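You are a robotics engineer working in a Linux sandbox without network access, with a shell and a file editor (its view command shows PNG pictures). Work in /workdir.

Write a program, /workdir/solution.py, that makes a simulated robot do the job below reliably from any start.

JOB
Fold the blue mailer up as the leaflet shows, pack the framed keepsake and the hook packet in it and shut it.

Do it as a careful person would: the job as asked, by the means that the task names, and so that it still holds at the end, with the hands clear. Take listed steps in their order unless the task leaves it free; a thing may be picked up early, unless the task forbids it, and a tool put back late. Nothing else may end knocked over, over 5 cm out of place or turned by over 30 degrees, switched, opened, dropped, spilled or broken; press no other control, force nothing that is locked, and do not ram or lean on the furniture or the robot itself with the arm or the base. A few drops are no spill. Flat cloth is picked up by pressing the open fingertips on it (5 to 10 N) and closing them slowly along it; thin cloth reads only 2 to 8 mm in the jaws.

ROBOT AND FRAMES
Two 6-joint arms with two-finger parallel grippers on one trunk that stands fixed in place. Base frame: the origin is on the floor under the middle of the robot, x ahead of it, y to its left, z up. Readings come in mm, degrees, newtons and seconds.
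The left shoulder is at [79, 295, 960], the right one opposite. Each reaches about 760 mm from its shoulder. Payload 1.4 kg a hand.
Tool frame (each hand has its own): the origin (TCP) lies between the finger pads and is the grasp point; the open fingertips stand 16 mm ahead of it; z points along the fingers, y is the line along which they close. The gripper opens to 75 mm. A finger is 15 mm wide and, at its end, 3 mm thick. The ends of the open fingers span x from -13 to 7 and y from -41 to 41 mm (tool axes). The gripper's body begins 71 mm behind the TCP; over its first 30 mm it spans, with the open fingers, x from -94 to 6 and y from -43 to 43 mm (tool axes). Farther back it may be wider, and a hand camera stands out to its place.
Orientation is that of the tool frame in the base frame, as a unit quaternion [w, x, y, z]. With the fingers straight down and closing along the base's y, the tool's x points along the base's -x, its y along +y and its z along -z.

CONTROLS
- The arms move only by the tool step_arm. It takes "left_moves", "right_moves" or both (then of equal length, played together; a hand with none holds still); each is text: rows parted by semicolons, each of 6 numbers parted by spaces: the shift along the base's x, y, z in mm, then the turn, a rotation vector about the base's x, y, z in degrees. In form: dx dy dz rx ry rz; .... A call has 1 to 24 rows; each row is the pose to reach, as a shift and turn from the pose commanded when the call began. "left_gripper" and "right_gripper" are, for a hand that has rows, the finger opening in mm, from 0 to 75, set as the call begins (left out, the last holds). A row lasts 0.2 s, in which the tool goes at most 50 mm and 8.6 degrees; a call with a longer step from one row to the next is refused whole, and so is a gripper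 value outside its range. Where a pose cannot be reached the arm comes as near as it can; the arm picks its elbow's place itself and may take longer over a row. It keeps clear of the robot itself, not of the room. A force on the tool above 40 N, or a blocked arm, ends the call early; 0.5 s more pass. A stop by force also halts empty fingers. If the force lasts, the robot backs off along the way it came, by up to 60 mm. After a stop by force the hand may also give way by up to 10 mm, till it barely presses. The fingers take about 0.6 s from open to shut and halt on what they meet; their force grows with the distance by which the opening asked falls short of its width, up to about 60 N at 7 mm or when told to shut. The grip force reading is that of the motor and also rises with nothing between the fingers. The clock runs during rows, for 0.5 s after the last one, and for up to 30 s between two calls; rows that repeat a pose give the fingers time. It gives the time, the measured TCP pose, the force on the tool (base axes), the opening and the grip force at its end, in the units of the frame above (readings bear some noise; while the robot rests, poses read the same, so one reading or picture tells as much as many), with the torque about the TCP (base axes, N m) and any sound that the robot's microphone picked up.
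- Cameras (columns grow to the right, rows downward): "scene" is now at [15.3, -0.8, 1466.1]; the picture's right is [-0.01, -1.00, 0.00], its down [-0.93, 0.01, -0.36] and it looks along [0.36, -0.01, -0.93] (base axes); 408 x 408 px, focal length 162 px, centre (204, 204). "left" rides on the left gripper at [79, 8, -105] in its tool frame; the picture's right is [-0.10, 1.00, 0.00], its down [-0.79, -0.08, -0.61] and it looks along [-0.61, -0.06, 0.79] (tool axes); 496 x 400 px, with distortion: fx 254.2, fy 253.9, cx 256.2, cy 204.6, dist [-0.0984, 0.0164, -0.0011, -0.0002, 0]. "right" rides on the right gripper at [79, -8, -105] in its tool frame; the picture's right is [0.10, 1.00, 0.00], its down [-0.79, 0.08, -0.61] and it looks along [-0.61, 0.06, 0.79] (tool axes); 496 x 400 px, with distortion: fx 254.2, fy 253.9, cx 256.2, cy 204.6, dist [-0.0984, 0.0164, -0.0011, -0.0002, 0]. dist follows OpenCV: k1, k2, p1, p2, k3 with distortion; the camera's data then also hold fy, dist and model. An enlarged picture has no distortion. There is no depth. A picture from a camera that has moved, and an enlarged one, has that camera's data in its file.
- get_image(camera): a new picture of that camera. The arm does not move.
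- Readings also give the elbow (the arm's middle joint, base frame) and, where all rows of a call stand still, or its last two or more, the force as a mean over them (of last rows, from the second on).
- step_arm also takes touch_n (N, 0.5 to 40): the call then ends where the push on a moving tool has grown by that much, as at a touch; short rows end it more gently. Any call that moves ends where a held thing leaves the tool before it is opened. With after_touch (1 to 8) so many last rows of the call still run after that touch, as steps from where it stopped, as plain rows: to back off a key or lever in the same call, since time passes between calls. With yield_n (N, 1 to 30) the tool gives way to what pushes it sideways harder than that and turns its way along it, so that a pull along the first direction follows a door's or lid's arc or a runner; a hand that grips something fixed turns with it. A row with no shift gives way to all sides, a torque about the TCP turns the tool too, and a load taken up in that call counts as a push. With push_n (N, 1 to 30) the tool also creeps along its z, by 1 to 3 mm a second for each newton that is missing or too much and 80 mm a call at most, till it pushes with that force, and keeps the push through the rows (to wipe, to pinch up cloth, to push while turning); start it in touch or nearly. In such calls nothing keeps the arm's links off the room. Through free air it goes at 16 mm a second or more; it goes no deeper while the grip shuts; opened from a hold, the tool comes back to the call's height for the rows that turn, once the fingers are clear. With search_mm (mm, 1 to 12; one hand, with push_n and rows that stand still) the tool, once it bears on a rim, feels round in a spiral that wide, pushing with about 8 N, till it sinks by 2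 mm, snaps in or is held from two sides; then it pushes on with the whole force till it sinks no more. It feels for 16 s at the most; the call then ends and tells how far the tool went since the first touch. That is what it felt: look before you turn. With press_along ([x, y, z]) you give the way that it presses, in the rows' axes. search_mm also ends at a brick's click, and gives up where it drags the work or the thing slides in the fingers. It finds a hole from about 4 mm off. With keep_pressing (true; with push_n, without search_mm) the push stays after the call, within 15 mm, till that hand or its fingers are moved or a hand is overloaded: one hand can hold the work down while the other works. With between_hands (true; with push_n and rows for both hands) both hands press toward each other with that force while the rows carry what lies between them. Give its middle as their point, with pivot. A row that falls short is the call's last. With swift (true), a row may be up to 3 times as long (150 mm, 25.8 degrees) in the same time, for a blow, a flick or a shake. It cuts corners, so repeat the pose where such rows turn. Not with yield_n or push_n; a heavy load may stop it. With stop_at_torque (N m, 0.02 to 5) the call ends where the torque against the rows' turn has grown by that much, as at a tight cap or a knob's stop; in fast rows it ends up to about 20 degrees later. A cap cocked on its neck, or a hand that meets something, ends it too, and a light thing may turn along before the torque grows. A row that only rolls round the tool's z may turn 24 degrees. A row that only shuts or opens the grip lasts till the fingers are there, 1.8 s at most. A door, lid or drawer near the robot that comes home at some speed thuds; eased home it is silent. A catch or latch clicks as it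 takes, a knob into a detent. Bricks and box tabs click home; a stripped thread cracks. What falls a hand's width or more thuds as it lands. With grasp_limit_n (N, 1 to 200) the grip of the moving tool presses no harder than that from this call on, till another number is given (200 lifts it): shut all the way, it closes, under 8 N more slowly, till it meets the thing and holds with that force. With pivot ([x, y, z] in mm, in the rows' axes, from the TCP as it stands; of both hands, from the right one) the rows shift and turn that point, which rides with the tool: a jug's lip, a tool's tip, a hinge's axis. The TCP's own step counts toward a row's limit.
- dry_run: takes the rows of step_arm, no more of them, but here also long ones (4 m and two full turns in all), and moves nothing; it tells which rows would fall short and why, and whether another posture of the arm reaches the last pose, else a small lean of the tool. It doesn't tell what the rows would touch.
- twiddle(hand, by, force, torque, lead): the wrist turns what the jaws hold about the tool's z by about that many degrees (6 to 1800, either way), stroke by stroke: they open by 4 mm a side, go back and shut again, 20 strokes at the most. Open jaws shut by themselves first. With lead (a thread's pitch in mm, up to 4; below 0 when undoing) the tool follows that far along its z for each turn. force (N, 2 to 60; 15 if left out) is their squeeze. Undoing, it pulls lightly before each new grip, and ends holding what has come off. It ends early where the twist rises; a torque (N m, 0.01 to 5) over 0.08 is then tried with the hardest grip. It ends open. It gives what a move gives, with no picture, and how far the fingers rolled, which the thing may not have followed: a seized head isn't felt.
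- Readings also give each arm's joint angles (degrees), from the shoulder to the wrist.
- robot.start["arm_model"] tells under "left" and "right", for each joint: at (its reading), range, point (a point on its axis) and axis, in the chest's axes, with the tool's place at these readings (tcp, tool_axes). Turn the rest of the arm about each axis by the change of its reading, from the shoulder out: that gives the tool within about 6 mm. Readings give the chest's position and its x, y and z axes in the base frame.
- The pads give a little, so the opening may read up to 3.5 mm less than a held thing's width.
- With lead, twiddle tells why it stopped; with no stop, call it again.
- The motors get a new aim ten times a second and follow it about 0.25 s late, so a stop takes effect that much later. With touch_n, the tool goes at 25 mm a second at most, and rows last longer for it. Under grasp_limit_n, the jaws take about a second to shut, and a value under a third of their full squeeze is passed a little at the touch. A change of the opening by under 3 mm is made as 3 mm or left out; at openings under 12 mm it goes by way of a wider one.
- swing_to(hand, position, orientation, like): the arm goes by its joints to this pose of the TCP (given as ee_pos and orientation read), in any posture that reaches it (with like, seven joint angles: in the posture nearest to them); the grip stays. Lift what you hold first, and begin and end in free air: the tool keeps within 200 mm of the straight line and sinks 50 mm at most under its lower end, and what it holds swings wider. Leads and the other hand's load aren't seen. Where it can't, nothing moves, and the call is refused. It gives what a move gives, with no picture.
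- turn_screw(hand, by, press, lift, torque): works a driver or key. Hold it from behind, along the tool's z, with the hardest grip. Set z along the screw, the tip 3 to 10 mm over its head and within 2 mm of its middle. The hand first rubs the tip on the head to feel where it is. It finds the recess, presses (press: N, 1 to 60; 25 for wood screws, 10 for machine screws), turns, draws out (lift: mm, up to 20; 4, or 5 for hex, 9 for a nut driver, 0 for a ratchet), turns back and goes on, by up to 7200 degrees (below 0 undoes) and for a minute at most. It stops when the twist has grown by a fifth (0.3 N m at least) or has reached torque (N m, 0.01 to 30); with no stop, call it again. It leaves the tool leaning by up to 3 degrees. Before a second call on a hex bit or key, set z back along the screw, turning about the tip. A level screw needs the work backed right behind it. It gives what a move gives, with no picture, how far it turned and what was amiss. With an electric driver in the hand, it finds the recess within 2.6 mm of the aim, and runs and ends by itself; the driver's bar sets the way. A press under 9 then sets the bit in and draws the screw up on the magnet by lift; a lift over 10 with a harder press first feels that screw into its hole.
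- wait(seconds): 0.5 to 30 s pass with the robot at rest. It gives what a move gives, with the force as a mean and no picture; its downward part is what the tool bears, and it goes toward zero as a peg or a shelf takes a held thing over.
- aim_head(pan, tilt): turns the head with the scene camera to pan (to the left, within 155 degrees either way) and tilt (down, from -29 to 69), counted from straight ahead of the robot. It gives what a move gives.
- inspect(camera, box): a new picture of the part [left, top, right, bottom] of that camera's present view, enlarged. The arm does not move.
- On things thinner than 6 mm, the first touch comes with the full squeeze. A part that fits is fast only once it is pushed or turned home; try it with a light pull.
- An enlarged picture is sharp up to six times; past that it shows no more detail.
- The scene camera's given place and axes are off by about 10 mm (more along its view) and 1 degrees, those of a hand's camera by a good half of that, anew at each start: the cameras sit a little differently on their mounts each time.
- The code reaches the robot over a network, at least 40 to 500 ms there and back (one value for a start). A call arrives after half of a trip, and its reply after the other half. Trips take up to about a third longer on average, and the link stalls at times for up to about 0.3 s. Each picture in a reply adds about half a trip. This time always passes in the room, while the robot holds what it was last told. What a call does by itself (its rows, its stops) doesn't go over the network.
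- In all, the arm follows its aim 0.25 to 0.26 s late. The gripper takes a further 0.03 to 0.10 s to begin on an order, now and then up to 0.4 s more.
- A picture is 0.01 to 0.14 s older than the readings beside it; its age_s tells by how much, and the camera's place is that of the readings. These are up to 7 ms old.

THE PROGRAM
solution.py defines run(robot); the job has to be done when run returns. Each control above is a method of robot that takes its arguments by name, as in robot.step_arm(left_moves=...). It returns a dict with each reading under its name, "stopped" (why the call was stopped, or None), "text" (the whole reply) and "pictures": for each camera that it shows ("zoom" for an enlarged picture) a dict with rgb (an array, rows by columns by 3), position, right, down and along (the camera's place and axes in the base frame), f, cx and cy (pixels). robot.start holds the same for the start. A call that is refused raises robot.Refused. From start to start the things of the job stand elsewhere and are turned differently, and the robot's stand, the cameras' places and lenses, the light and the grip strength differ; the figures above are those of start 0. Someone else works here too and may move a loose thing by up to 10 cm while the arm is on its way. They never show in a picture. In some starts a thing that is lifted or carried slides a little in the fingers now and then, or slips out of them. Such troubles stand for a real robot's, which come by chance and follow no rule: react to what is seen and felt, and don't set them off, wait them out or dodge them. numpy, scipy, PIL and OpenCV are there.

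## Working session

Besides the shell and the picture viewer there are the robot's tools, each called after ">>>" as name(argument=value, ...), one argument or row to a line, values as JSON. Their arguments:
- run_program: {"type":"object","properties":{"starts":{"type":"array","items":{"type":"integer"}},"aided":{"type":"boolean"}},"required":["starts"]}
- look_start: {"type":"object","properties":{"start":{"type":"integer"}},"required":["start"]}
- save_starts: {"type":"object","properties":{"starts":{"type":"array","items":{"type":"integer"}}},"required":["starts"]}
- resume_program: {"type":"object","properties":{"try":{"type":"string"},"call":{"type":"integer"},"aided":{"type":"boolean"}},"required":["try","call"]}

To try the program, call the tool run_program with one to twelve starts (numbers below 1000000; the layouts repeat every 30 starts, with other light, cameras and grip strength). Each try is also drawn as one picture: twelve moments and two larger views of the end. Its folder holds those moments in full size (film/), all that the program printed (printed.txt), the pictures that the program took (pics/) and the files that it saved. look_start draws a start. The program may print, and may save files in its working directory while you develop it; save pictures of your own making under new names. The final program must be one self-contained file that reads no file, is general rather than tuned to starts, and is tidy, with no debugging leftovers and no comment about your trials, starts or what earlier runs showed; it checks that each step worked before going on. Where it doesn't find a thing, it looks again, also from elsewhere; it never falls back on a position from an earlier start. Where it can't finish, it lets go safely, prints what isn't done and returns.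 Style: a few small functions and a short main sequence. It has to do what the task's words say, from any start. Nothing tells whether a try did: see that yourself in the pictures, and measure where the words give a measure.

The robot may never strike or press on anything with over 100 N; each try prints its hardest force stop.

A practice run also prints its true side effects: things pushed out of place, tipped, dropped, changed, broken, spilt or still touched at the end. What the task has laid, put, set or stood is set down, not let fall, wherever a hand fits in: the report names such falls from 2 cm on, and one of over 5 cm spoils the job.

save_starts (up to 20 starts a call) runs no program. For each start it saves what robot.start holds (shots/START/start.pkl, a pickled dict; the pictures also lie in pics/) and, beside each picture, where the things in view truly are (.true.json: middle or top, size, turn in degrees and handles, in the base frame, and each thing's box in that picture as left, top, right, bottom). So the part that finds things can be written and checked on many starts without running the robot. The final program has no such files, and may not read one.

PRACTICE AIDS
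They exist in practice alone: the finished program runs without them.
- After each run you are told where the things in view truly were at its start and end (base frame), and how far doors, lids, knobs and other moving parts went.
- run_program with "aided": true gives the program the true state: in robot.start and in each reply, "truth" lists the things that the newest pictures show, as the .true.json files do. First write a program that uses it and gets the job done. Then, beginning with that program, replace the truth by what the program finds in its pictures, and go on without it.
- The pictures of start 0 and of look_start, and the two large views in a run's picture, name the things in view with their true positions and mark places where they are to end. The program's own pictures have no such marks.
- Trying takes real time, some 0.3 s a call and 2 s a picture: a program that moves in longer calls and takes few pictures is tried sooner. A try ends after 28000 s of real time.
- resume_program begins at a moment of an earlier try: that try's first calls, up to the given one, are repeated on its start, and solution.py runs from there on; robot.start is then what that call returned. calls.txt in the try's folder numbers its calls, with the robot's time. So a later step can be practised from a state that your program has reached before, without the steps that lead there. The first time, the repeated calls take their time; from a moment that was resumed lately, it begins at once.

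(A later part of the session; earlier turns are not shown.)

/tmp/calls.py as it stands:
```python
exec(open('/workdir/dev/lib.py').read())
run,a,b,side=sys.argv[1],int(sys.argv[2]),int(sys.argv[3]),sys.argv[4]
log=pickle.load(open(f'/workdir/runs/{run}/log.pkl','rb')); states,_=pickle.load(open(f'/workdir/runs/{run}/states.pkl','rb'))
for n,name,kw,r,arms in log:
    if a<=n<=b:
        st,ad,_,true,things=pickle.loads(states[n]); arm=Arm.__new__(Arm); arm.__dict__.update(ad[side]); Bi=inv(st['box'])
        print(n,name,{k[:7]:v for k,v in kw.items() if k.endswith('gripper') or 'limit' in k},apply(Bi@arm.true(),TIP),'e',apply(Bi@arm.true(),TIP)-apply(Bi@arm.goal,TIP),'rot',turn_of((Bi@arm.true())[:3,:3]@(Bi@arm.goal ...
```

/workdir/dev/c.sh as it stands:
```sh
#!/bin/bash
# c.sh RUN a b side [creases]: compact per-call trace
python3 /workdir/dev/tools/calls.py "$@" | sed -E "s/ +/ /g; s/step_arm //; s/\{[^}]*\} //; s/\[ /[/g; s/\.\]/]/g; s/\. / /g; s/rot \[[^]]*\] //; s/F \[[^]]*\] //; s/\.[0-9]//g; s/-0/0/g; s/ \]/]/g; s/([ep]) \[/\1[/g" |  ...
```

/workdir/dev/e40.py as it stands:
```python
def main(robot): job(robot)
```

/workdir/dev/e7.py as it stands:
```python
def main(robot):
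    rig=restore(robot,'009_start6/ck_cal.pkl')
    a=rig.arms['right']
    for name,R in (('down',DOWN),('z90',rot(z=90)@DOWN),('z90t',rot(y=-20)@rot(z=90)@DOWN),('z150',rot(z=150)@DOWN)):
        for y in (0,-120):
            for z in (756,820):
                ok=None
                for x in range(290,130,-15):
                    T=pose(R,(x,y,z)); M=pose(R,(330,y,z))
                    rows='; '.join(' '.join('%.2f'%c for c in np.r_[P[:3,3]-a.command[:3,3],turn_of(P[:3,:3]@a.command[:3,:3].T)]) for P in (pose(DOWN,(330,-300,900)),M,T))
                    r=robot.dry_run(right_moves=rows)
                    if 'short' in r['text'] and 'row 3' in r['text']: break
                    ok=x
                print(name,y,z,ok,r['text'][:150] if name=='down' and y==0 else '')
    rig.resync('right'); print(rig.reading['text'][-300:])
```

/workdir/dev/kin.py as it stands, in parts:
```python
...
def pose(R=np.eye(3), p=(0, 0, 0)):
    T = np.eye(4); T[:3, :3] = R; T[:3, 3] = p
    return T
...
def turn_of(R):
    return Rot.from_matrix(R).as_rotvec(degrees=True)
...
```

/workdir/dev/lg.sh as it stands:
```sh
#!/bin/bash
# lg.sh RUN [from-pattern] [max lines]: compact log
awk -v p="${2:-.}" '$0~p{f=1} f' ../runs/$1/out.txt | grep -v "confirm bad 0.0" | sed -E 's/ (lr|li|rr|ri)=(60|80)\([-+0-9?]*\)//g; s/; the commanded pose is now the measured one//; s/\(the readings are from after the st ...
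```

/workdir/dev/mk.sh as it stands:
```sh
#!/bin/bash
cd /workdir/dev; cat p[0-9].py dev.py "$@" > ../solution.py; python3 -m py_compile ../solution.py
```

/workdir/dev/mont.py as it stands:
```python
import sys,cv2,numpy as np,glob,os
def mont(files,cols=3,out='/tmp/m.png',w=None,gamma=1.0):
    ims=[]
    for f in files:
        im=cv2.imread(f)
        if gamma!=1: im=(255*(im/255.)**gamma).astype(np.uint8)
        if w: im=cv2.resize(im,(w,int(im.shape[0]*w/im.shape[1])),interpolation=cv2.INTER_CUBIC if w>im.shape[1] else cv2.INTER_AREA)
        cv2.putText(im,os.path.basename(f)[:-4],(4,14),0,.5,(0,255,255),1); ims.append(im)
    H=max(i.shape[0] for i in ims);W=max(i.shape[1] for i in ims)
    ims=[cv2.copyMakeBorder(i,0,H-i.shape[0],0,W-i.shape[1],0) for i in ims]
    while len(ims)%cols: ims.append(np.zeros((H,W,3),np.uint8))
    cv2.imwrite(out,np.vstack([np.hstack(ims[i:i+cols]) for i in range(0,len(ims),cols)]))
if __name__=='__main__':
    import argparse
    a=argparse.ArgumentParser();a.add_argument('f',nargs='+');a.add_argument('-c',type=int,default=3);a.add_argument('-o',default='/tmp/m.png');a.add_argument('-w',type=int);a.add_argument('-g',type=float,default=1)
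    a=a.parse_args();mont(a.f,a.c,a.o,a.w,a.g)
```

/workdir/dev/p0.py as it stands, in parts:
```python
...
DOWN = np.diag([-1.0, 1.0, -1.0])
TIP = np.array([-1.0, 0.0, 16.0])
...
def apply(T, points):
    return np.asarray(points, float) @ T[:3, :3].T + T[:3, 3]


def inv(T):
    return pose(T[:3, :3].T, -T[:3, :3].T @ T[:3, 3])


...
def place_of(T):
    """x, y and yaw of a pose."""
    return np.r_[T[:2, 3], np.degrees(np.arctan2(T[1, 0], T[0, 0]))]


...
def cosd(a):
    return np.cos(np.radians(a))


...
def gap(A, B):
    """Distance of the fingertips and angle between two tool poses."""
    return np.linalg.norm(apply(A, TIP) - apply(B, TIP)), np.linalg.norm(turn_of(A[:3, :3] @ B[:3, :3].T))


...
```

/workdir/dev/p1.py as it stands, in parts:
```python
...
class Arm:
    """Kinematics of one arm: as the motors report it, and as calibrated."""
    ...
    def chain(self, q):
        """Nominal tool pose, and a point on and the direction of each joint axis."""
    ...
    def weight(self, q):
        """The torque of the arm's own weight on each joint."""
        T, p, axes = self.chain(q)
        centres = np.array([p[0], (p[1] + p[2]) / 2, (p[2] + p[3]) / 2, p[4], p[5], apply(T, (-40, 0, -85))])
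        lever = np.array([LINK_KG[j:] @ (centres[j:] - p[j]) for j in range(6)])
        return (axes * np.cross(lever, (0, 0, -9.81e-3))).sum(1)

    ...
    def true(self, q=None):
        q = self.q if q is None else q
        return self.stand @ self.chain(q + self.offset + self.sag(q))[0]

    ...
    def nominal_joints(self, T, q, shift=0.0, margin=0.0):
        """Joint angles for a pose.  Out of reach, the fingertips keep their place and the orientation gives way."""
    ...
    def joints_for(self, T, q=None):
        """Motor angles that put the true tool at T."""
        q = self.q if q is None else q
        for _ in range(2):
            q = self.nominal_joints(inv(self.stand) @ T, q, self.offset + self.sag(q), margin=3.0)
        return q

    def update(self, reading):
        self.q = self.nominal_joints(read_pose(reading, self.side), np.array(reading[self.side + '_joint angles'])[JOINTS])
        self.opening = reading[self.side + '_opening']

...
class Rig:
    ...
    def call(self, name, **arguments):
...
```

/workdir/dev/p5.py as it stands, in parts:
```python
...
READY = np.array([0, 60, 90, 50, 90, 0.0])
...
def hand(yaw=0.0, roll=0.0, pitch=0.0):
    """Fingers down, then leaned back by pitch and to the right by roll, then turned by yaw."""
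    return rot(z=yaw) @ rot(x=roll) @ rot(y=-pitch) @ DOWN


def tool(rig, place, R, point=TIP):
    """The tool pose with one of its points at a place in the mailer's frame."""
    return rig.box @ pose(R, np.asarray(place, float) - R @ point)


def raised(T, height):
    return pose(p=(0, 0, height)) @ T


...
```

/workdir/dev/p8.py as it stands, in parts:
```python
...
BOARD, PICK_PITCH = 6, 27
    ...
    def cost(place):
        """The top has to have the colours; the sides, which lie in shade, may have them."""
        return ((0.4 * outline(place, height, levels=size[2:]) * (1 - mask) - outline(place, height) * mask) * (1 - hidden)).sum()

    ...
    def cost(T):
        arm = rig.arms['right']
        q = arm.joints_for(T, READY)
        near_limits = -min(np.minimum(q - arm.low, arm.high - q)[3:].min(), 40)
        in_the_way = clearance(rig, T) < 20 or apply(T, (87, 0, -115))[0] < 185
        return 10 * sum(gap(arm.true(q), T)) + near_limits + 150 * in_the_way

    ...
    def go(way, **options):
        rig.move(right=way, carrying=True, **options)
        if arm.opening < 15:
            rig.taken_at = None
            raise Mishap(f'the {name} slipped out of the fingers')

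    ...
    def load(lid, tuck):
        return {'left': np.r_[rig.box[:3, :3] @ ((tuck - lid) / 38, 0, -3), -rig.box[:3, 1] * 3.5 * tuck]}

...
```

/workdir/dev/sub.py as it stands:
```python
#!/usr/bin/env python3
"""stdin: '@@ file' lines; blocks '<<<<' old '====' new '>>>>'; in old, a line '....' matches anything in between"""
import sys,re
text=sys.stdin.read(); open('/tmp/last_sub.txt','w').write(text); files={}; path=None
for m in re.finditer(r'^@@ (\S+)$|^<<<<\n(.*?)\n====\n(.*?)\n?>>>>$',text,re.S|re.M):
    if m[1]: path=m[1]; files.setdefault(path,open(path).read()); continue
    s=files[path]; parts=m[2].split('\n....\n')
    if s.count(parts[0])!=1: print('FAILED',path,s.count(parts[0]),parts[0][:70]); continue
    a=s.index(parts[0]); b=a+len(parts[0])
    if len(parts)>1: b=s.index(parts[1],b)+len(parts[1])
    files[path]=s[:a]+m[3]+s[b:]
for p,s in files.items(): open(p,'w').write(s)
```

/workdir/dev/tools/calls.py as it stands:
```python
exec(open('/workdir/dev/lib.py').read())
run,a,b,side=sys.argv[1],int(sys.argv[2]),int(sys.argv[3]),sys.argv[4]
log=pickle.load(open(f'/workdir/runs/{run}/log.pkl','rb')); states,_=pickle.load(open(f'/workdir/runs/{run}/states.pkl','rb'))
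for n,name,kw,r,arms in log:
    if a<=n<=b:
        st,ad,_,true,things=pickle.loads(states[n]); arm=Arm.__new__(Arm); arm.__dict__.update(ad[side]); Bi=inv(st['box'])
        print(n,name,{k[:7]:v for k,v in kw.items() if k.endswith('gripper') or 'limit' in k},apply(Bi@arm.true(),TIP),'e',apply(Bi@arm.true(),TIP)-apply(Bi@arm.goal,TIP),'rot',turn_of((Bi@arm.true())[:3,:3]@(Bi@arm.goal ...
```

```bash
cd /workdir/dev && grep -l dry_run *.py tools/*.py ../runs/*/calls.txt 2>/dev/null | head; python3 mont.py ../runs/053_start174/film/*.png -c 4 -w 400 >/dev/null; ls ../runs/053_start174/film | head -20; ./lg.sh 053_start166 'packing' 32 170
```

```text
e7.py
../runs/011_start6/calls.txt
00_0s.png
01_32s.png
02_70s.png
03_121s.png
04_176s.png
05_260s.png
06_366s.png
07_520s.png
08_681s.png
09_844s.png
10_989s.png
11_1143s.png
== packing the goods 403
#404 head keepsake [603.2 -117.4 111.3] z746 true [601.0, -134.0, 754.0] 109
#405 head keepsake [605. -117.8 111.7] z746 true [601.0, -134.0, 754.0] 109
#406 head packet [638.8 -219.5 11.4] z746 true [629.0, -235.0, 754.0] 10
#407 head packet [638.1 -219.2 12.1] z746 true [629.0, -235.0, 754.0] 10
#415 hand keepsake [610.3 -143.9 111.7] z746 true [601.0, -134.0, 754.0] 109
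#421 hand keepsake [600. -135. 112.] z746 true [598.0, -136.0, 754.0] 111
#427 hand keepsake [605.8 -141.9 112.6] z746 true [597.0, -136.0, 754.0] 111
Trying again: the framed keepsake is no longer where it was
#431 look bad 0.000 at [395 92 0] moved [0. -0. -0.] err [1.4 0.8 0.5] | L=0(-1?)
== packing the goods 431
#432 head keepsake [600.3 -120.5 112.2] z746 true [597.0, -136.0, 754.0] 111
#433 head keepsake [602.2 -120.3 112.4] z746 true [597.0, -136.0, 754.0] 111
#434 head packet [638.7 -219.8 11.6] z746 true [629.0, -235.0, 754.0] 10
#435 head packet [638.1 -219.2 11.9] z746 true [629.0, -235.0, 754.0] 10
#443 hand keepsake [606.3 -144.3 111.9] z746 true [597.0, -136.0, 754.0] 111
#449 hand keepsake [599.4 -135. 111.7] z746 true [597.0, -136.0, 754.0] 111
#455 hand keepsake [606.1 -143.1 112.1] z746 true [597.0, -136.0, 754.0] 111
Trying again: the framed keepsake is no longer where it was
#459 look bad 0.000 at [395 92 0] moved [0.1 0. -0.] err [1.5 0.8 0.5] | L=0(-1?)
== packing the goods 459
#460 head keepsake [599.9 -120.6 111.3] z746 true [597.0, -136.0, 754.0] 111
#461 head keepsake [601.9 -120.3 112.2] z746 true [597.0, -136.0, 754.0] 111
#462 head packet [638.6 -219.7 11.9] z746 true [629.0, -235.0, 754.0] 10
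#463 head packet [638.2 -219.1 12.] z746 true [629.0, -235.0, 754.0] 10
#471 hand keepsake [606.8 -147.9 110.6] z746 true [597.0, -136.0, 754.0] 111
#477 hand keepsake [605.5 -144.2 112.] z746 true [597.0, -136.0, 754.0] 111
#479 gripped | d(-2 -1 0) | r [210.4 -227.6 21.1] e[0.7 0.2 9.1] F[-2 -1 4] o59
#493 look bad 0.001 at [395 92 0] moved [-0.1 -0.2 0.] err [1.4 0.6 0.5] | L=0(-1?)
== packing the goods 493
#494 head keepsake [396.7 125.1 0.5] z740 true [393.0, 113.0, 751.0] 179
#495 head keepsake [396.3 124.5 0.8] z740 true [393.0, 113.0, 751.0] 179
```

```bash
cd /workdir/dev && for s in 154 156 169 178; do echo "--- $s"; ./lg.sh 053_start$s 'right wing' 22 150 | grep -v "pinch\|STOP\|tuck flap" | grep -E "==|held|w=|position" ; done; echo; ./lg.sh 053_start179 'raising the side' 14 220;  ./lg.sh 053_start161 'raising the back' 14 220
```

```text
--- 154
== folding the right wing in 416
#441 held | d(-2 2 2) B=91? rw=154 | l [-66. 38.5 42.6] e[-2.1 -0.8 0.6] F[1 1 4] o3 | r [54.4 -63.9 121.4] e[-1.5 -3.6 -0.6] F[-8 -4 0] o16
#447 look bad 0.000 at [400 64 3] moved [0.1 1.9 1.4] err [2.2 -0.5 -0.3] | L=0(+1?) T=-1(+0?) rw=93(+0?)
== folding the left wing in 447
#474 held | d(-3 -3 0) L=-2 lw=152 | l [53.4 64.4 120.9] e[-1.4 4.1 -0.8] F[-5 2 2] o16 | r [-64.4 -41.4 41.3] e[-1.7 -1.8 -0.6] F[-2 -2 3] o2
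#480 look bad 0.002 at [400 61 3] moved [-0.9 -3.3 -0.3] err [1.9 -0.8 -0.5] | L=-1(+0?) T=0(+0?) lw=86(+1)
== folding the left wing in 480
#510 held | L=0 lw=163 | l [56. 63.9 122.4] e[-1.7 3.6 0.4] F[-5 1 2] o11 | r [-61.6 -40.4 40.5] e[-0.4 -0.6 -1.4] F[0 0 3] o3
#516 look bad 0.003 at [400 59 2] moved [1.2 -1.8 -0.6] err [2.3 -0.7 -0.4] | L=-1(-1?) T=4(+4?) lw=95(+1)
#537 held | d(1 2 -1) tilt 1 z 2 B=85 L=-13 T=105 | l [85.8 2.1 179.6] e[1.3 -0. 4.8] F[-6 1 5] o2 p[3 0 -3] | r [-16.4 -102.3 60.1] e[-4.4 -2.3 -3.9]
== shutting the lid 546
#579 held | d(3 2 -2) B=90? L=92 T=88 | l [-58.6 4.3 59.5] e[1.3 5.1 0.] F[-2 0 20] o75 p[1 0 -13] | r [-16.9 -101.5 60.3] e[-4.9 -1.5 -3.7] F[-2 -2 9
--- 156
== folding the right wing in 426
#452 held | d(-5 4 2) B=91? rw=152 | l [-65. 44.2 42.1] e[-2.6 4.9 0.2] F[-3 2 0] o2 | r [52.6 -63.3 120.2] e[-2.4 -3. -1.6] F[-7 -3 2] o16
#458 look bad 0.001 at [394 65 2] moved [-2.7 5.3 1.1] err [2.5 1. -0.6] | L=1(+1?) T=-2(-1?) rw=86(+1?)
== folding the right wing in 458
#485 held | d(-4 1 1) rw=162 | l [-63.1 41.5 41.5] e[-3. 1.8 -0.4] F[0 2 1] o3 | r [53.9 -62.5 119.2] e[-1.3 -2.2 -2.3] F[-7 -3 1] o13
#491 look bad 0.003 at [391 67 3] moved [-1.3 2. 0.4] err [2.4 1.4 0.4] | L=0(+1?) T=-2(-1?) rw=94(+1?)
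== folding the left wing in 491
#518 held | d(2 -8 -1) lw=149 | l [58.5 65.3 121.9] e[4.1 5.1 0.3] F[-5 2 1] o14 | r [-60.3 -44.3 42.9] e[0.9 -4.9 1.] F[-3 -4 3] o2
#524 look bad 0.003 at [394 59 1] moved [4. -7.7 -1.9] err [1.7 0.7 -0.6] | L=1(+1?) T=1(+2?) lw=89(+1)
#544 held | d(3 1 -1) tilt 1 z 2 B=86 L=-12 T=102 | l [86.2 1.5 178.7] e[1.6 -0.6 4.] F[-5 1 6] o2 p[3 0 -3] | r [-13.9 -101.6 63.8] e[-1.9 -1.6 -0.2]
== shutting the lid 553
#585 held | d(5 1 -1) B=91? L=92 T=88 ri=96 | l [-58.9 4.9 58.7] e[0.9 5.7 -0.8] F[-2 -2 17] o75 p[1 0 -13] | r [-10.9 -97.7 64.1] e[1.1 2.3 0.1] F[-3
#592 held | d(5 1 -1) rr=83
--- 169
== folding the right wing in 390
#415 held | d(-4 5 2) B=91? rw=149 | l [-66.4 42.2 42.1] e[-3.9 2.6 0.1] F[-4 2 2] o2 | r [53.8 -63.7 121.1] e[-1.1 -3.4 -0.7] F[-7 -3 2] o16
#421 look bad 0.003 at [399 68 4] moved [-1.1 6.4 2.4] err [2.9 1.6 0.1] | L=0(+1?) T=-2(-2?) rw=86(+1?)
position [399. 67.7 4.3] -> [401. 56. 0.] edge 293
== folding the right wing in 433
#461 held | d(-2 1 0) rw=164 | l [-62.4 42.1 41.5] e[-1.3 2.3 -0.4] F[-1 0 0] o2 | r [54.6 -61.9 120.2] e[-1.3 -1.6 -1.4] F[-7 -4 1] o12
#467 look bad 0.005 at [403 64 3] moved [1.1 3.2 0.6] err [3.2 1.7 0.6] | L=1(+1?) T=-2(-2?) rw=95(+0?)
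#467 look bad 0.005 at [403 64 3] moved [1. 3.2 0.6] err [3.2 1.7 0.6] | L=1(+1?) T=-2(-1?) rw=95(+0?)
== folding the left wing in 467
#494 held | d(-1 -3 0) lw=160 | l [54.4 62.3 122.4] e[1. 2. 1.] F[-3 1 1] o14 | r [-64.5 -38.7 42.7] e[-0.5 0.8 0.8] F[0 -1 4] o2
#500 look bad 0.003 at [407 63 2] moved [1.9 -0.7 -0.3] err [3. 1.8 0.1] | L=1(+1?) T=1(+2?) lw=92(+1)
#519 held | tilt 1 z 2 B=85 L=-12 T=104 | l [87.3 2.4 180.] e[2.8 0.3 5.2] F[-5 2 6] o2 p[3 0 -3] | r [-14.5 -100.6 65.2] e[-2.5 -0.6 1.2] F[-6 -5 14]
--- 178
== folding the right wing in 478
#507 held | d(3 6 1) B=91? rw=154 | l [-59.1 42.9 41.8] e[2.9 3.7 -0.1] F[0 0 4] o2 | r [55.8 -63.7 122.1] e[1. -3.4 0.4] F[-6 -4 1] o14
#513 look bad 0.000 at [406 65 2] moved [5.2 6. 1.3] err [2. 0.3 0.6] | L=3(+2?) T=-2(-2?) rw=87(+1?)
== folding the right wing in 513
#539 held | d(-3 2 0) rw=160 | l [-64.1 41.3 41.4] e[-1.8 1.8 -0.5] F[-4 2 0] o2 | r [52.4 -63.7 118.7] e[-0.7 -3.4 -2.4] F[-8 -2 0] o13
#545 look bad 0.003 at [405 68 3] moved [-1.1 2.4 1.1] err [2. -0. 0.8] | L=2(+2?) T=-1(-1?) rw=92(+0?)
== folding the left wing in 545
#571 held | d(-3 -2 -1) lw=153 | l [52.5 65.1 121.6] e[-0.5 4.8 0.4] F[-6 3 2] o16 | r [-65.6 -42.3 41.7] e[-2.2 -3.1 -0.3] F[-5 -4 2] o3
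#577 look bad 0.005 at [405 65 3] moved [-1.3 -2.5 -0.5] err [1.8 -0.4 0.7] | L=0(+1?) T=0(+0?) lw=92(+1)
#577 look bad 0.005 at [405 65 3] moved [-1.3 -2.6 -0.5] err [1.7 -0.4 0.8] | L=0(+1?) T=0(+0?) lw=92(+1)
#596 held | d(2 3 -2) tilt 1 z 2 B=86 L=-12 T=102 | l [84.8 1.3 178.5] e[0.3 -0.8 3.7] F[-5 1 6] o2 p[3 0 -3] | r [-12. -98.9 65.7] e[0. 1.1 1.7] F[-5
== shutting the lid 605

== raising the side walls 233
#239 pinch 2.5 | d(-5 -5 0) lfe=88 | l [-67. 39.1 40.6] e[0.1 -0.2 0.1] F[0 1 2] o2
#241 held | d(-6 27 0) tilt 45 z 74 lo=45 | l [-66.2 86.2 75.7] e[1. -0.4 1.9] F[-3 -4 4] o2 p[0 0 -2]
#244 held | d(-4 -37 1) tilt 43 z 72 F=80 lo=23 ro=41 | l [-69. -32.8 129.7] e[-1.9 -1.7 0.4] F[-1 2 -2] o2 p[0 0 -2]
#249 look bad 0.000 at [397 92 1] moved [1.3 -0.5 0.1] err [6.4 5.3 0.3] | F=82(-1) B=74(+1?) lo=22(-1) ro=18(-2?)
== locking the right wall 249
#305 clicks 0 | d(-5 -5 0) F=87 B=85 rfe=90 ro=90 rr=78? ri=101
#310 look bad 0.000 at [397 92 0] moved [0.5 -0.2 -0.1] err [7. 5.1 0.2] | F=86(-1) B=86(+1?) ro=89(-1?) rr=81(+3?) ri=104(+3?)
== locking the right wall 310
 NOTE 339 heard: click, click
#344 clicks 2 | d(-6 -5 0) F=90 B=88 rr=80? ri=99
#349 look bad 0.000 at [397 92 0] moved [0. -0. -0.] err [7. 5.1 0.2] | L=-3(-3)
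== locking the left wall 349
 NOTE 375 heard: click, click
== raising the back wall 203
#211 pinch 2.5 | | l [-64.2 40.5 40.6] e[0.3 0.9 -1.2] F[3 -1 -1] o2
#218 pinch 2.1 | d(2 6 -8) tilt 12 z 36 B=-2 lo=5 lr=2 li=2? rbe=19 | r [78. -121.1 69.3] e[0.1 0.1 -0.2] F[1 0 -1] o2
#229 held | d(-8 13 1) tilt 18 z 20 B=144 lbe=-19 rfe=-9 rbe=-16 ro=5 | r [24.5 -108. 53.8] e[-3.5 8.2 16.] F[1 -2 9] o2 p[0 0 -2]
#235 look bad 0.000 at [386 116 -4] moved [-4.9 22. -4.5] err [1.7 1. -0.6] | F=85(-1) B=78(+1?) L=0(-1) lfe=-8(+1) lbe=-8(+0) rfe=-8(+1?) rbe=-2(+0?)
position [385.8 115.7 -3.8] -> [388. 92. 0.] edge 210
#243 pinch 2.5 | B=77 lfe=-8 lbe=-8 lo=0 rbe=-3 ro=0 | l [-65.1 39.8 39.4] e[-0.1 0.6 -1.4] F[4 0 0] o2
#248 look bad 0.006 at [393 96 1] moved [5.4 3.6 1.2] err [-0.3 0.1 -0.6] | 
== raising the back wall 248
#255 pinch 2.5 | | l [-63.7 40.4 41.5] e[1.4 0.9 -0.2] F[3 0 0] o2
#261 pinch 2.1 | d(0 5 1) tilt 13 z 33 F=84 B=79 lo=6 rbe=2 | r [71.1 -101.3 98.] e[2.2 0.6 0.7] F[9 1 1] o2
#268 held | d(-2 9 4) tilt 16 z 19 B=144 lbe=-19 rbe=-15 ro=4 | r [24.8 -107.3 54.1] e[-3.2 8.9 16.3] F[0 -3 10] o2 p[0 0 -2]
#274 look bad 0.000 at [384 103 -5] moved [-8.8 7.4 -6.5] err [1.6 0.5 -0.1] | F=83(-1) B=86(+1?) L=-1(-1) lfe=-8(+0) lbe=-9(-1) rfe=-8(+1?) rbe=-3(-1?)
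position [384.5 102.9 -5.3] -> [396. 92. 0.] edge 210
```

```bash
cd /workdir/dev && R=../runs/053_start166; python3 mont.py $R/g415.png $R/g421.png $R/g427.png $R/g471.png $R/g477.png $R/g405.png -c 3 -w 496; ./c.sh 053_start166 408 430 right; grep calibration $R/out.txt; grep -A3 dry_run ../runs/011_start6/printed.txt | head -10;  grep dry_run ../runs/011_start6/calls.txt | head -3; grep -n -B2 -A6 dry_run e7.py
```

```text
408 [-101 -592 174] e[0 0 0] p[0 0 0] o75 ;409 [204 -196 122] e[-4 4 0] p[0 0 0] o75 ;410 [214 -198 47] e[5 2 1] p[0 0 0] o75 ;411 wait [212 -198 47] e[3 2 1] p[0 0 0] o75 ;412 [207 -201 41] e[-1 0 -4] p[0 0 0] o75 ;413 [204 -203 39] e[-4 -1 -6] p[0 0 0] o75 ;414 [204 -203 39] e[-4 -2 -6] p[0 0 0] o75 ;415 get_image[204 -203 39] e[-4 -2 -6] p[0 0 0] o75 ;416 [204 -232 23] e[-10 -4 -22] p[0 0 0] o75 ;417 wait [204 -232 23] e[-10 -4 -22] p[0 0 0] o75 ;418 [209 -229 39] e[-4 -2 -6] p[0 0 0] o75 ;419 [220 -226 51] e[5 1 5] p[0 0 0] o75 ;420 [219 -227 51] e[4 0 5] p[0 0 0] o75 ;421 get_image[219 -227 51] e[4 0 5] p[0 0 0] o75 ;422 [206 -219 49] e[2 0 3] p[0 0 0] o75 ;423 wait [207 -219 51] e[3 0 5] p[0 0 0] o75 ;424 [197 -220 36] e[-6 -1 -9] p[0 0 0] o75 ;425 [199 -219 40] e[-4 0 -5] p[0 0 0] o75 ;426 [198 -219 39] e[-5 0 -6] p[0 0 0] o75 ;427 get_image[198 -219 39] e[-5 0 -6] p[0 0 0] o75 ;428 [200 -221 41] e[-3 -2 -4] p[0 0 0] o75 ;429 [194 -196 118] e[-2 3 2] p[0 0 0] o75 ;430 [-102 -592 176] e[-1 0 1] p[0 0 0] o75 ;
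calibration share 0.86 63 [423.1 227.5   5.5] [-1.1 -1.2  0.1  0.8 -0.2 -0.6] [ 1.6 -0.3  0.3 -2.8  0.1  1.3]
calibration share 0.89 140 [386.3 127.    1. ] [-1.7 -1.   0.9 -0.  -0.1 -0.1] [ 1.7 -0.9  0.4 -2.9  0.3  0.8]
65 103.7 s dry_run
66 103.7 s dry_run
67 103.8 s dry_run
9-                    T=pose(R,(x,y,z)); M=pose(R,(330,y,z))
10-                    rows='; '.join(' '.join('%.2f'%c for c in np.r_[P[:3,3]-a.command[:3,3],turn_of(P[:3,:3]@a.command[:3,:3].T)]) for P in (pose(DOWN,(330,-300,900)),M,T))
11:                    r=robot.dry_run(right_moves=rows)
12-                    if 'short' in r['text'] and 'row 3' in r['text']: break
13-                    ok=x
14-                print(name,y,z,ok,r['text'][:150] if name=='down' and y==0 else '')
15-    rig.resync('right'); print(rig.reading['text'][-300:])
```

View /tmp/m.png

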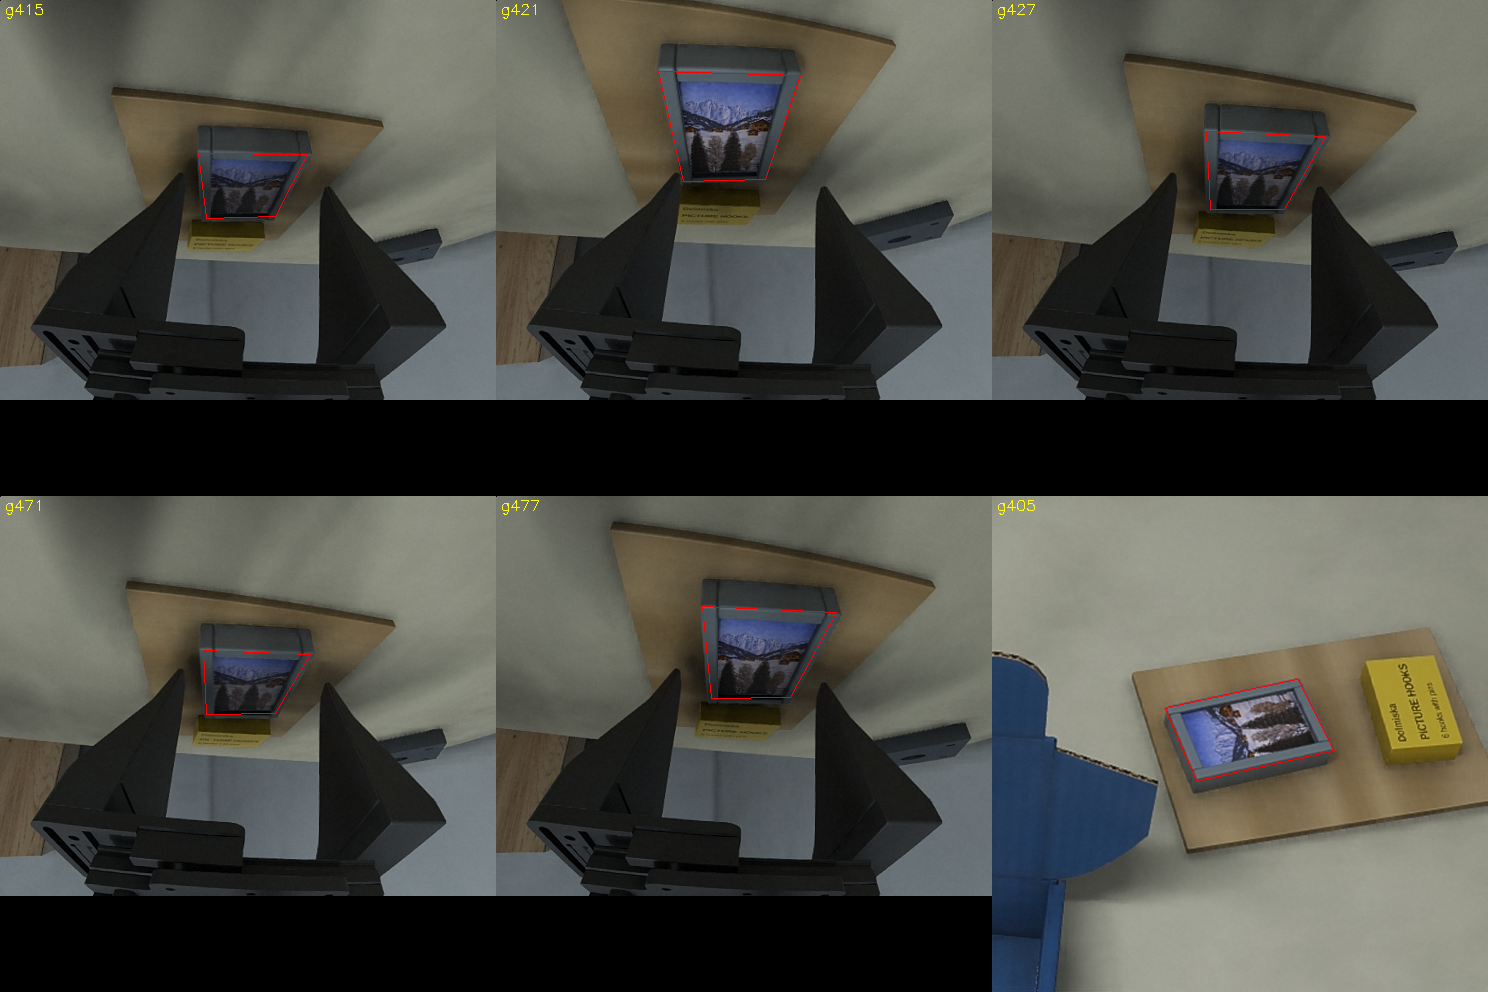

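```bash
cd /workdir/dev && for d in ../runs/05[13]_start* ../runs/048*; do echo "${d##*start}: $(grep -h gripped $d/out.txt | sed -E 's/.*\| r /r/; s/ +/ /g; s/\[ /[/g; s/F\[.*\]//; s/\.[0-9]*//g' | tr '\n' ' ')"; done; grep -h "^down\|row" ../runs/011_start6/out.txt ../runs/011_start6/printed.txt 2>/dev/null | grep -v '^down.* $' | head -5 | cut -c1-250
```

```text
122: r[265 -280 16] e[4 -0 4]  o58 r[181 -332 11] e[-0 0 -0]  o43 
123: r[-6 -303 12] e[1 -0 0]  o58 r[98 -344 11] e[-0 0 -0]  o43 
124: r[13 -439 12] e[-0 0 0]  o57 r[-46 -369 13] e[2 -0 1]  o42 
127: r[56 -341 12] e[0 1 0]  o57 r[57 -340 13 ] e[3 1 1 ]  o58 r[95 -398 12] e[3 -1 0]  o43 
133: r[61 -426 8] e[-2 0 -3]  o58 r[-3 -359 12] e[0 -0 0]  o43 
134: r[81 -320 12] e[2 0 0]  o57 r[99 -429 13] e[0 -0 1]  o43 
136: r[200 -233 22] e[1 -1 10]  o59 r[86 -160 10] e[1 -3 4]  o58 
139: r[87 -282 11] e[-1 0 -0]  o58 r[23 -289 12] e[2 -0 0]  o43 
140: r[120 -407 12] e[0 0 0]  o58 r[137 -299 10] e[-1 -2 -1]  o43 
142: r[19 -269 14] e[2 -1 2]  o57 r[115 -208 11] e[-0 0 -0]  o42 
145: r[6 -246 12] e[1 -0 0]  o58 r[68 -284 11] e[-0 0 -0]  o43 
147: r[-32 -346 12] e[1 2 0]  o58 r[-122 -385 12] e[0 -0 0]  o43 
154: r[3 -424 13] e[3 -0 1]  o58 r[-64 -352 11 ] e[-1 1 -1 ]  o42 
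156: r[-28 -423 13] e[0 0 1]  o58 r[44 -338 12] e[-0 0 0]  o43 
159: r[165 -406 11] e[1 -0 -0]  o57 r[120 -315 12] e[-1 -0 0]  o43 
160: r[199 -306 12] e[1 -1 0]  o58 r[97 -312 12] e[-1 0 0]  o43 
161: r[7 -409 11] e[0 0 -0]  o58 r[-89 -417 13] e[0 -1 1]  o43 
166: r[210 -227 21] e[0 0 9]  o59 r[237 -313 10] e[-0 -0 -1]  o43 
169: r[114 -280 11] e[-0 1 -0]  o58 r[21 -311 12] e[0 -1 0]  o43 
174: 
175: r[4 -251 12] e[-1 0 0]  o57 r[121 -268 10] e[-2 -0 -1]  o43 
177: r[-35 -348 12] e[0 0 0]  o57 r[-124 -384 13] e[0 -0 1]  o43 
178: r[102 -285 13] e[0 -1 1]  o58 r[44 -364 14] e[0 0 2]  o43 
179: r[94 -377 12] e[-0 -0 0]  o58 r[27 -444 12] e[2 0 0]  o43 
102: r[136 -289 12] e[0 0 0]  o58 r[59 -232 11] e[-1 0 -0]  o43 
107: r[80 -321 10] e[-3 -0 -1]  o58 r[116 -430 13] e[2 -0 1]  o43 
111: r[79 -328 13] e[2 0 1]  o58 r[81 -438 10] e[-1 0 -1]  o43 
113: r[139 -385 12] e[-0 -1 0]  o58 r[71 -454 12 ] e[0 0 0 ]  o43 
116: r[174 -375 12] e[0 -0 0]  o58 r[81 -352 12] e[0 0 0]  o43 
120: r[21 -367 13 ] e[1 -0 1 ]  o57 r[88 -270 12] e[0 0 0]  o43 
91: r[60 -323 12] e[0 0 0]  o58 r[80 -433 13] e[1 -2 1]  o43 
98: 
down 0 756 170 right hand would fall short: row 3 (row 3: the arm would meet the robot's body; short by 18.0 mm and 0.0 degrees; no clear posture reaches the last po
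down 0 820 170 right hand would fall short: row 3 (row 3: the arm would meet the robot's body; short by 18.0 mm and 0.0 degrees; no clear posture reaches the last po
```

```bash
cd /workdir/dev && cat > /tmp/q.py <<'EOF'
exec(open('/workdir/dev/lib.py').read())
import pickle,sys
R='/workdir/runs/053_start166/'
log=pickle.load(open(R+'log.pkl','rb')); states,_=pickle.load(open(R+'states.pkl','rb'))
for n,name,kw,r,arms in log:
    if (409<=n<=421 or 476<=n<=482) and name=='step_arm':
        st,ad,*_=pickle.loads(states[n]); a=Arm.__new__(Arm); a.__dict__.update(ad['right'])
        qc=a.nominal_joints(a.command,a.q); qg=a.joints_for(a.goal)
        print(n,'q',a.q,'goal-q',qg-a.q,'cmd-q',qc-a.q,'gap %.0f %.0f'%gap(a.true(qg),a.goal), np.round(r['right_ft_force']))
print(a.low,a.high,a.weight(a.q))
EOF
python3 /tmp/q.py; cat lib.py
```

```text
409 q [ 22.   69.3  21.   78.1 115.2  85.4] goal-q [-0.3  3.2 -6.2  3.1  0.9  1.6] cmd-q [ 0.   3.8 -5.3  2.9  1.6  2.2] gap 0 0 [-7. -1. -0.]
410 q [ 21.7  78.4  19.4  73.1 115.6  88.3] goal-q [ 0.   2.7 -5.4  4.2  0.2 -0.1] cmd-q [-0.3  3.  -3.8  2.3 -0.5  0.6] gap 0 10 [-5. -2.  2.]
412 q [ 21.8  79.5  18.3  74.9 115.7  88.3] goal-q [-0.1  1.6 -4.3  2.4  0.1 -0.1] cmd-q [-0.4  2.4 -2.7  1.5  0.9  0.6] gap 0 10 [-4. -0.  2.]
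413 q [ 21.8  80.2  17.4  76.2 115.9  88.3] goal-q [-0.1  1.  -3.4  1.1 -0.1 -0.1] cmd-q [-0.5  1.9 -1.8  1.   0.7  0.5] gap 0 10 [-4. -1.  2.]
414 q [ 21.7  79.5  18.5  75.6 115.8  88.2] goal-q [ 0.   1.6 -4.5  1.7  0.1 -0. ] cmd-q [-0.4  2.5 -2.8  1.7 -0.6 -0.7] gap 0 10 [-2.  0.  2.]
416 q [ 19.1  79.4  22.4  73.8 115.9  85.4] goal-q [ 0.   1.7 -8.4  3.8 -0.   0.2] cmd-q [-0.4  2.6 -6.6  3.7  0.7 -0.4] gap 0 8 [ 2.  1. -1.]
418 q [ 19.1  81.4  14.7  78.  115.8  85.5] goal-q [ 0.1 -0.3 -0.7 -0.3  0.1  0.1] cmd-q [-0.4  1.   0.4 -0.2  0.8  0.8] gap 0 8 [-4. -1.  1.]
419 q [ 19.   79.7  16.1  75.5 115.8  85.8] goal-q [ 0.1  1.5 -2.1  2.1  0.  -0.1] cmd-q [-0.3 -1.8 -0.9 -0.   0.8  0.7] gap 0 8 [ 1.  1. -2.]
420 q [ 19.   80.3  14.6  76.6 115.9  85.6] goal-q [ 0.1  0.8 -0.6  1.  -0.1  0.1] cmd-q [ 0.5  0.9  0.6  0.2  0.7 -0.5] gap 0 8 [-2. -2.  2.]
476 q [ 18.9  79.9  17.7  77.8 115.9  86.9] goal-q [-0.   1.2 -3.7  1.1  0.  -0.1] cmd-q [-0.5  2.1 -2.   1.1 -0.7  0.6] gap 0 8 [-1.  0.  2.]
478 q [ 19.3  81.   19.6  72.5 115.9  86.2] goal-q [-0.   3.8 -5.6  3.5 -0.  -0. ] cmd-q [ 0.3  4.4 -3.9  1.3 -0.7  0.6] gap 0 6 [4. 0. 7.]
479 q [ 19.3  83.2  15.2  76.  115.9  86.4] goal-q [ 0.   1.6 -1.2  0.  -0.1 -0.2] cmd-q [ 0.4  2.1  0.2 -0.6 -0.8  0.5] gap 0 6 [-2. -1.  4.]
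480 q [ 19.3  79.6  22.   73.1 115.9  86.2] goal-q [ 0.   4.8 -8.   3.3 -0.   0. ] cmd-q [ 0.4  1.5 -6.4  2.6 -0.7 -0.6] gap 0 6 [-1. -1. -3.]
481 q [ 19.7  78.8  18.4  76.5 115.5  86. ] goal-q [-0.4  2.5 -4.4  2.1  0.4 -0.1] cmd-q [-0.  -0.6 -2.9  1.6 -0.4 -0.7] gap 0 7 [ 0. -0. -2.]
482 q [ 13.5  29.3 113.9  17.9 104.8  33.7] goal-q [20.7 -4.9  6.9 -2.8 -0.1 -0.9] cmd-q [ 0.6 -1.8  0.8 -1.6 -0.6 -1.2] gap 0 0 [ 6.  2. -2.]
[-148.  -88.    2.  -88.    2. -118.] [173. 118. 175.  88. 178. 118.] [ 0.   8.8  4.7  0.7 -0.2  0. ]
import glob
exec(''.join(open(f).read() for f in sorted(glob.glob('/workdir/dev/p[0-9].py')))+open('/workdir/dev/dev.py').read())
def start(s): return pickle.load(open(f'/workdir/shots/{s%30}/start.pkl','rb'))
```

```bash
cd /workdir/dev && ./sub.py <<'EOF'
@@ p1.py
<<<<
            out.append(self.chain(np.clip(q, self.low + 0.3, self.high - 0.3))[0])
        return out
====
            out.append(self.chain(np.clip(q, self.low + 0.3, self.high - 0.3))[0])
        return out

    def rows(self, poses):
        """The text that commands these poses."""
        moves = [np.r_[T[:3, 3] - self.command[:3, 3], turn_of(T[:3, :3] @ self.command[:3, :3].T)] for T in poses]
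        return '; '.join(' '.join('%.3f' % x for x in move) for move in moves)
>>>>
<<<<
                moves = [np.r_[T[:3, 3] - arm.command[:3, 3], turn_of(T[:3, :3] @ arm.command[:3, :3].T)] for T in poses]
                options[side + '_moves'] = '; '.join(' '.join('%.3f' % x for x in move) for move in moves)
====
                options[side + '_moves'] = arm.rows(poses)
>>>>
@@ p8.py
<<<<
        return 10 * sum(gap(arm.true(q), T)) + near_limits + 150 * in_the_way

    poses = [found @ pose(R, (-7 * cosd(yaw), 0, 6) - R @ TIP) for yaw in (0, 180) for R in [hand(yaw, 0, PICK_PITCH)]]
    return min(poses, key=lambda T: cost(T) + cost(raised(T, 50)))
====
        return 10 * sum(gap(arm.true(q), T)) + near_limits + 150 * in_the_way - 6 * lean_of(T)

    poses = [found @ pose(R, (-(7 + 0.4 * less) * cosd(yaw), 0, 6) - R @ TIP)
             for yaw in (0, 180) for less in (0, 7, 14) for R in [hand(yaw, 0, PICK_PITCH - less)]]
    poses.sort(key=lambda T: cost(T) + cost(raised(T, 50)))
    return next((T for T in poses if clears_body(rig, 'right', [raised(T, 110), raised(T, 40), T])), poses[0])
>>>>
<<<<
def grasp_pose(rig, found):
====
def clears_body(rig, side, way):
    """Whether the robot tells that an arm can swing to these poses, and a little nearer, without meeting its body."""
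    arm = rig.arms[side]
    joints = [arm.joints_for(pose(p=(-10, 0, 0)) @ T, READY) for T in way]
    poses = [arm.chain(q)[0] for q in [*np.linspace(arm.q, joints[0], 8)[1:-1], *joints]]
    return 'body' not in rig.call('dry_run', **{side + '_moves': arm.rows(poses)})['text']


def lean_of(T):
    return np.degrees(np.arccos(-T[2, 2]))


def grasp_pose(rig, found):
>>>>
<<<<
        if np.hypot(u, v) < 9 and abs(turn) < 7:
====
        if abs(u) < 15 and abs(v) < 8 and abs(turn) < 7:
>>>>
<<<<
        return tool(rig, (u, v, height + 6), hand(yaw, 0, PICK_PITCH))
====
        return tool(rig, (u - shy, v, height + 6), hand(yaw, 0, pitch))
>>>>
<<<<
    go(raised(arm.goal, 4))
    start = np.r_[apply(inv(rig.box) @ arm.goal, TIP)[:2], 38, place_of(inv(rig.box) @ arm.goal @ pose(DOWN))[2]]
====
    pitch = lean_of(arm.goal)
    shy = 1.3 * (PICK_PITCH - pitch)   # a steeper hand has to stay farther from the upright lid
    go(raised(arm.goal, 4))
    held = inv(rig.box) @ arm.goal
    start = np.r_[apply(held, TIP)[:2] + (shy, 0), 38, place_of(held @ pose(DOWN))[2]]
>>>>
<<<<
(16 if rest < 80 else 13, -35)
====
(14 if rest < 80 else 12.5, -35)
>>>>
EOF
sed -n 1,40p tools/t10.py; ./mk.sh e40.py; grep -n "dry_run" -A3 ../runs/011_start6/calls.txt | head -3; python3 - <<'EOF'
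import pickle
log=pickle.load(open('/workdir/runs/053_start174/log.pkl','rb'))
for n,name,kw,r,arms in log:
    if 350<=n<=360: print(n,name,r.get('right_ee_pos'),r.get('right_joint angles'),r.get('right_opening'))
EOF
```

```text
exec(open('/workdir/dev/geo.py').read())
def confirm(rig): pass
def pinch(rig,side): rig.arms[side].opening=2
def show(*a): pass
Z={n:0 for n in PANELS}
for b in eval(sys.argv[1]):
    print(b,'front'); r=Dry(b,{**Z,'front':24},ignore=tuple(PANELS),limit=8); raise_front(r)
    print(b,'back'); r=Dry(b,{**Z,'front':90},ignore=tuple(PANELS),limit=8); raise_back(r)
65:65 103.7 s dry_run
66:66 103.7 s dry_run
67:67 103.8 s dry_run
350 step_arm [274.3, -499.1, 927.1] [-40.0, 9.9, 0.0, 105.3, 59.9, 89.8, -20.4] 74.9
351 step_arm [271.2, -240.5, 875.9] [12.2, -20.1, 0.0, 145.9, 30.7, 82.3, -11.6] 74.9
352 step_arm [273.3, -241.4, 805.2] [12.4, -8.0, 0.0, 157.3, 6.1, 83.0, -11.6] 74.9
353 swing_to [273.6, -241.4, 805.4] [12.4, -8.0, 0.0, 157.3, 6.1, 83.0, -11.6] 74.9
354 wait [273.6, -241.4, 805.4] [12.4, -8.0, 0.0, 157.3, 6.1, 83.0, -11.6] 74.9
355 get_image None None None
356 step_arm [273.6, -241.5, 805.4] [12.3, -8.0, 0.0, 157.3, 6.1, 83.0, -11.6] 74.9
357 swing_to [273.7, -241.5, 805.4] [12.3, -8.0, 0.0, 157.3, 6.1, 83.0, -11.6] 74.9
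358 step_arm [272.1, -242.4, 803.9] [11.9, -7.8, 0.0, 157.4, 6.1, 82.5, -12.3] 36.0
359 step_arm [274.3, -241.7, 806.8] [12.5, -8.3, 0.0, 156.9, 6.7, 83.4, -11.3] 74.9
360 step_arm [273.6, -242.2, 806.3] [12.2, -8.2, 0.0, 157.0, 6.6, 83.0, -11.6] 74.9
```

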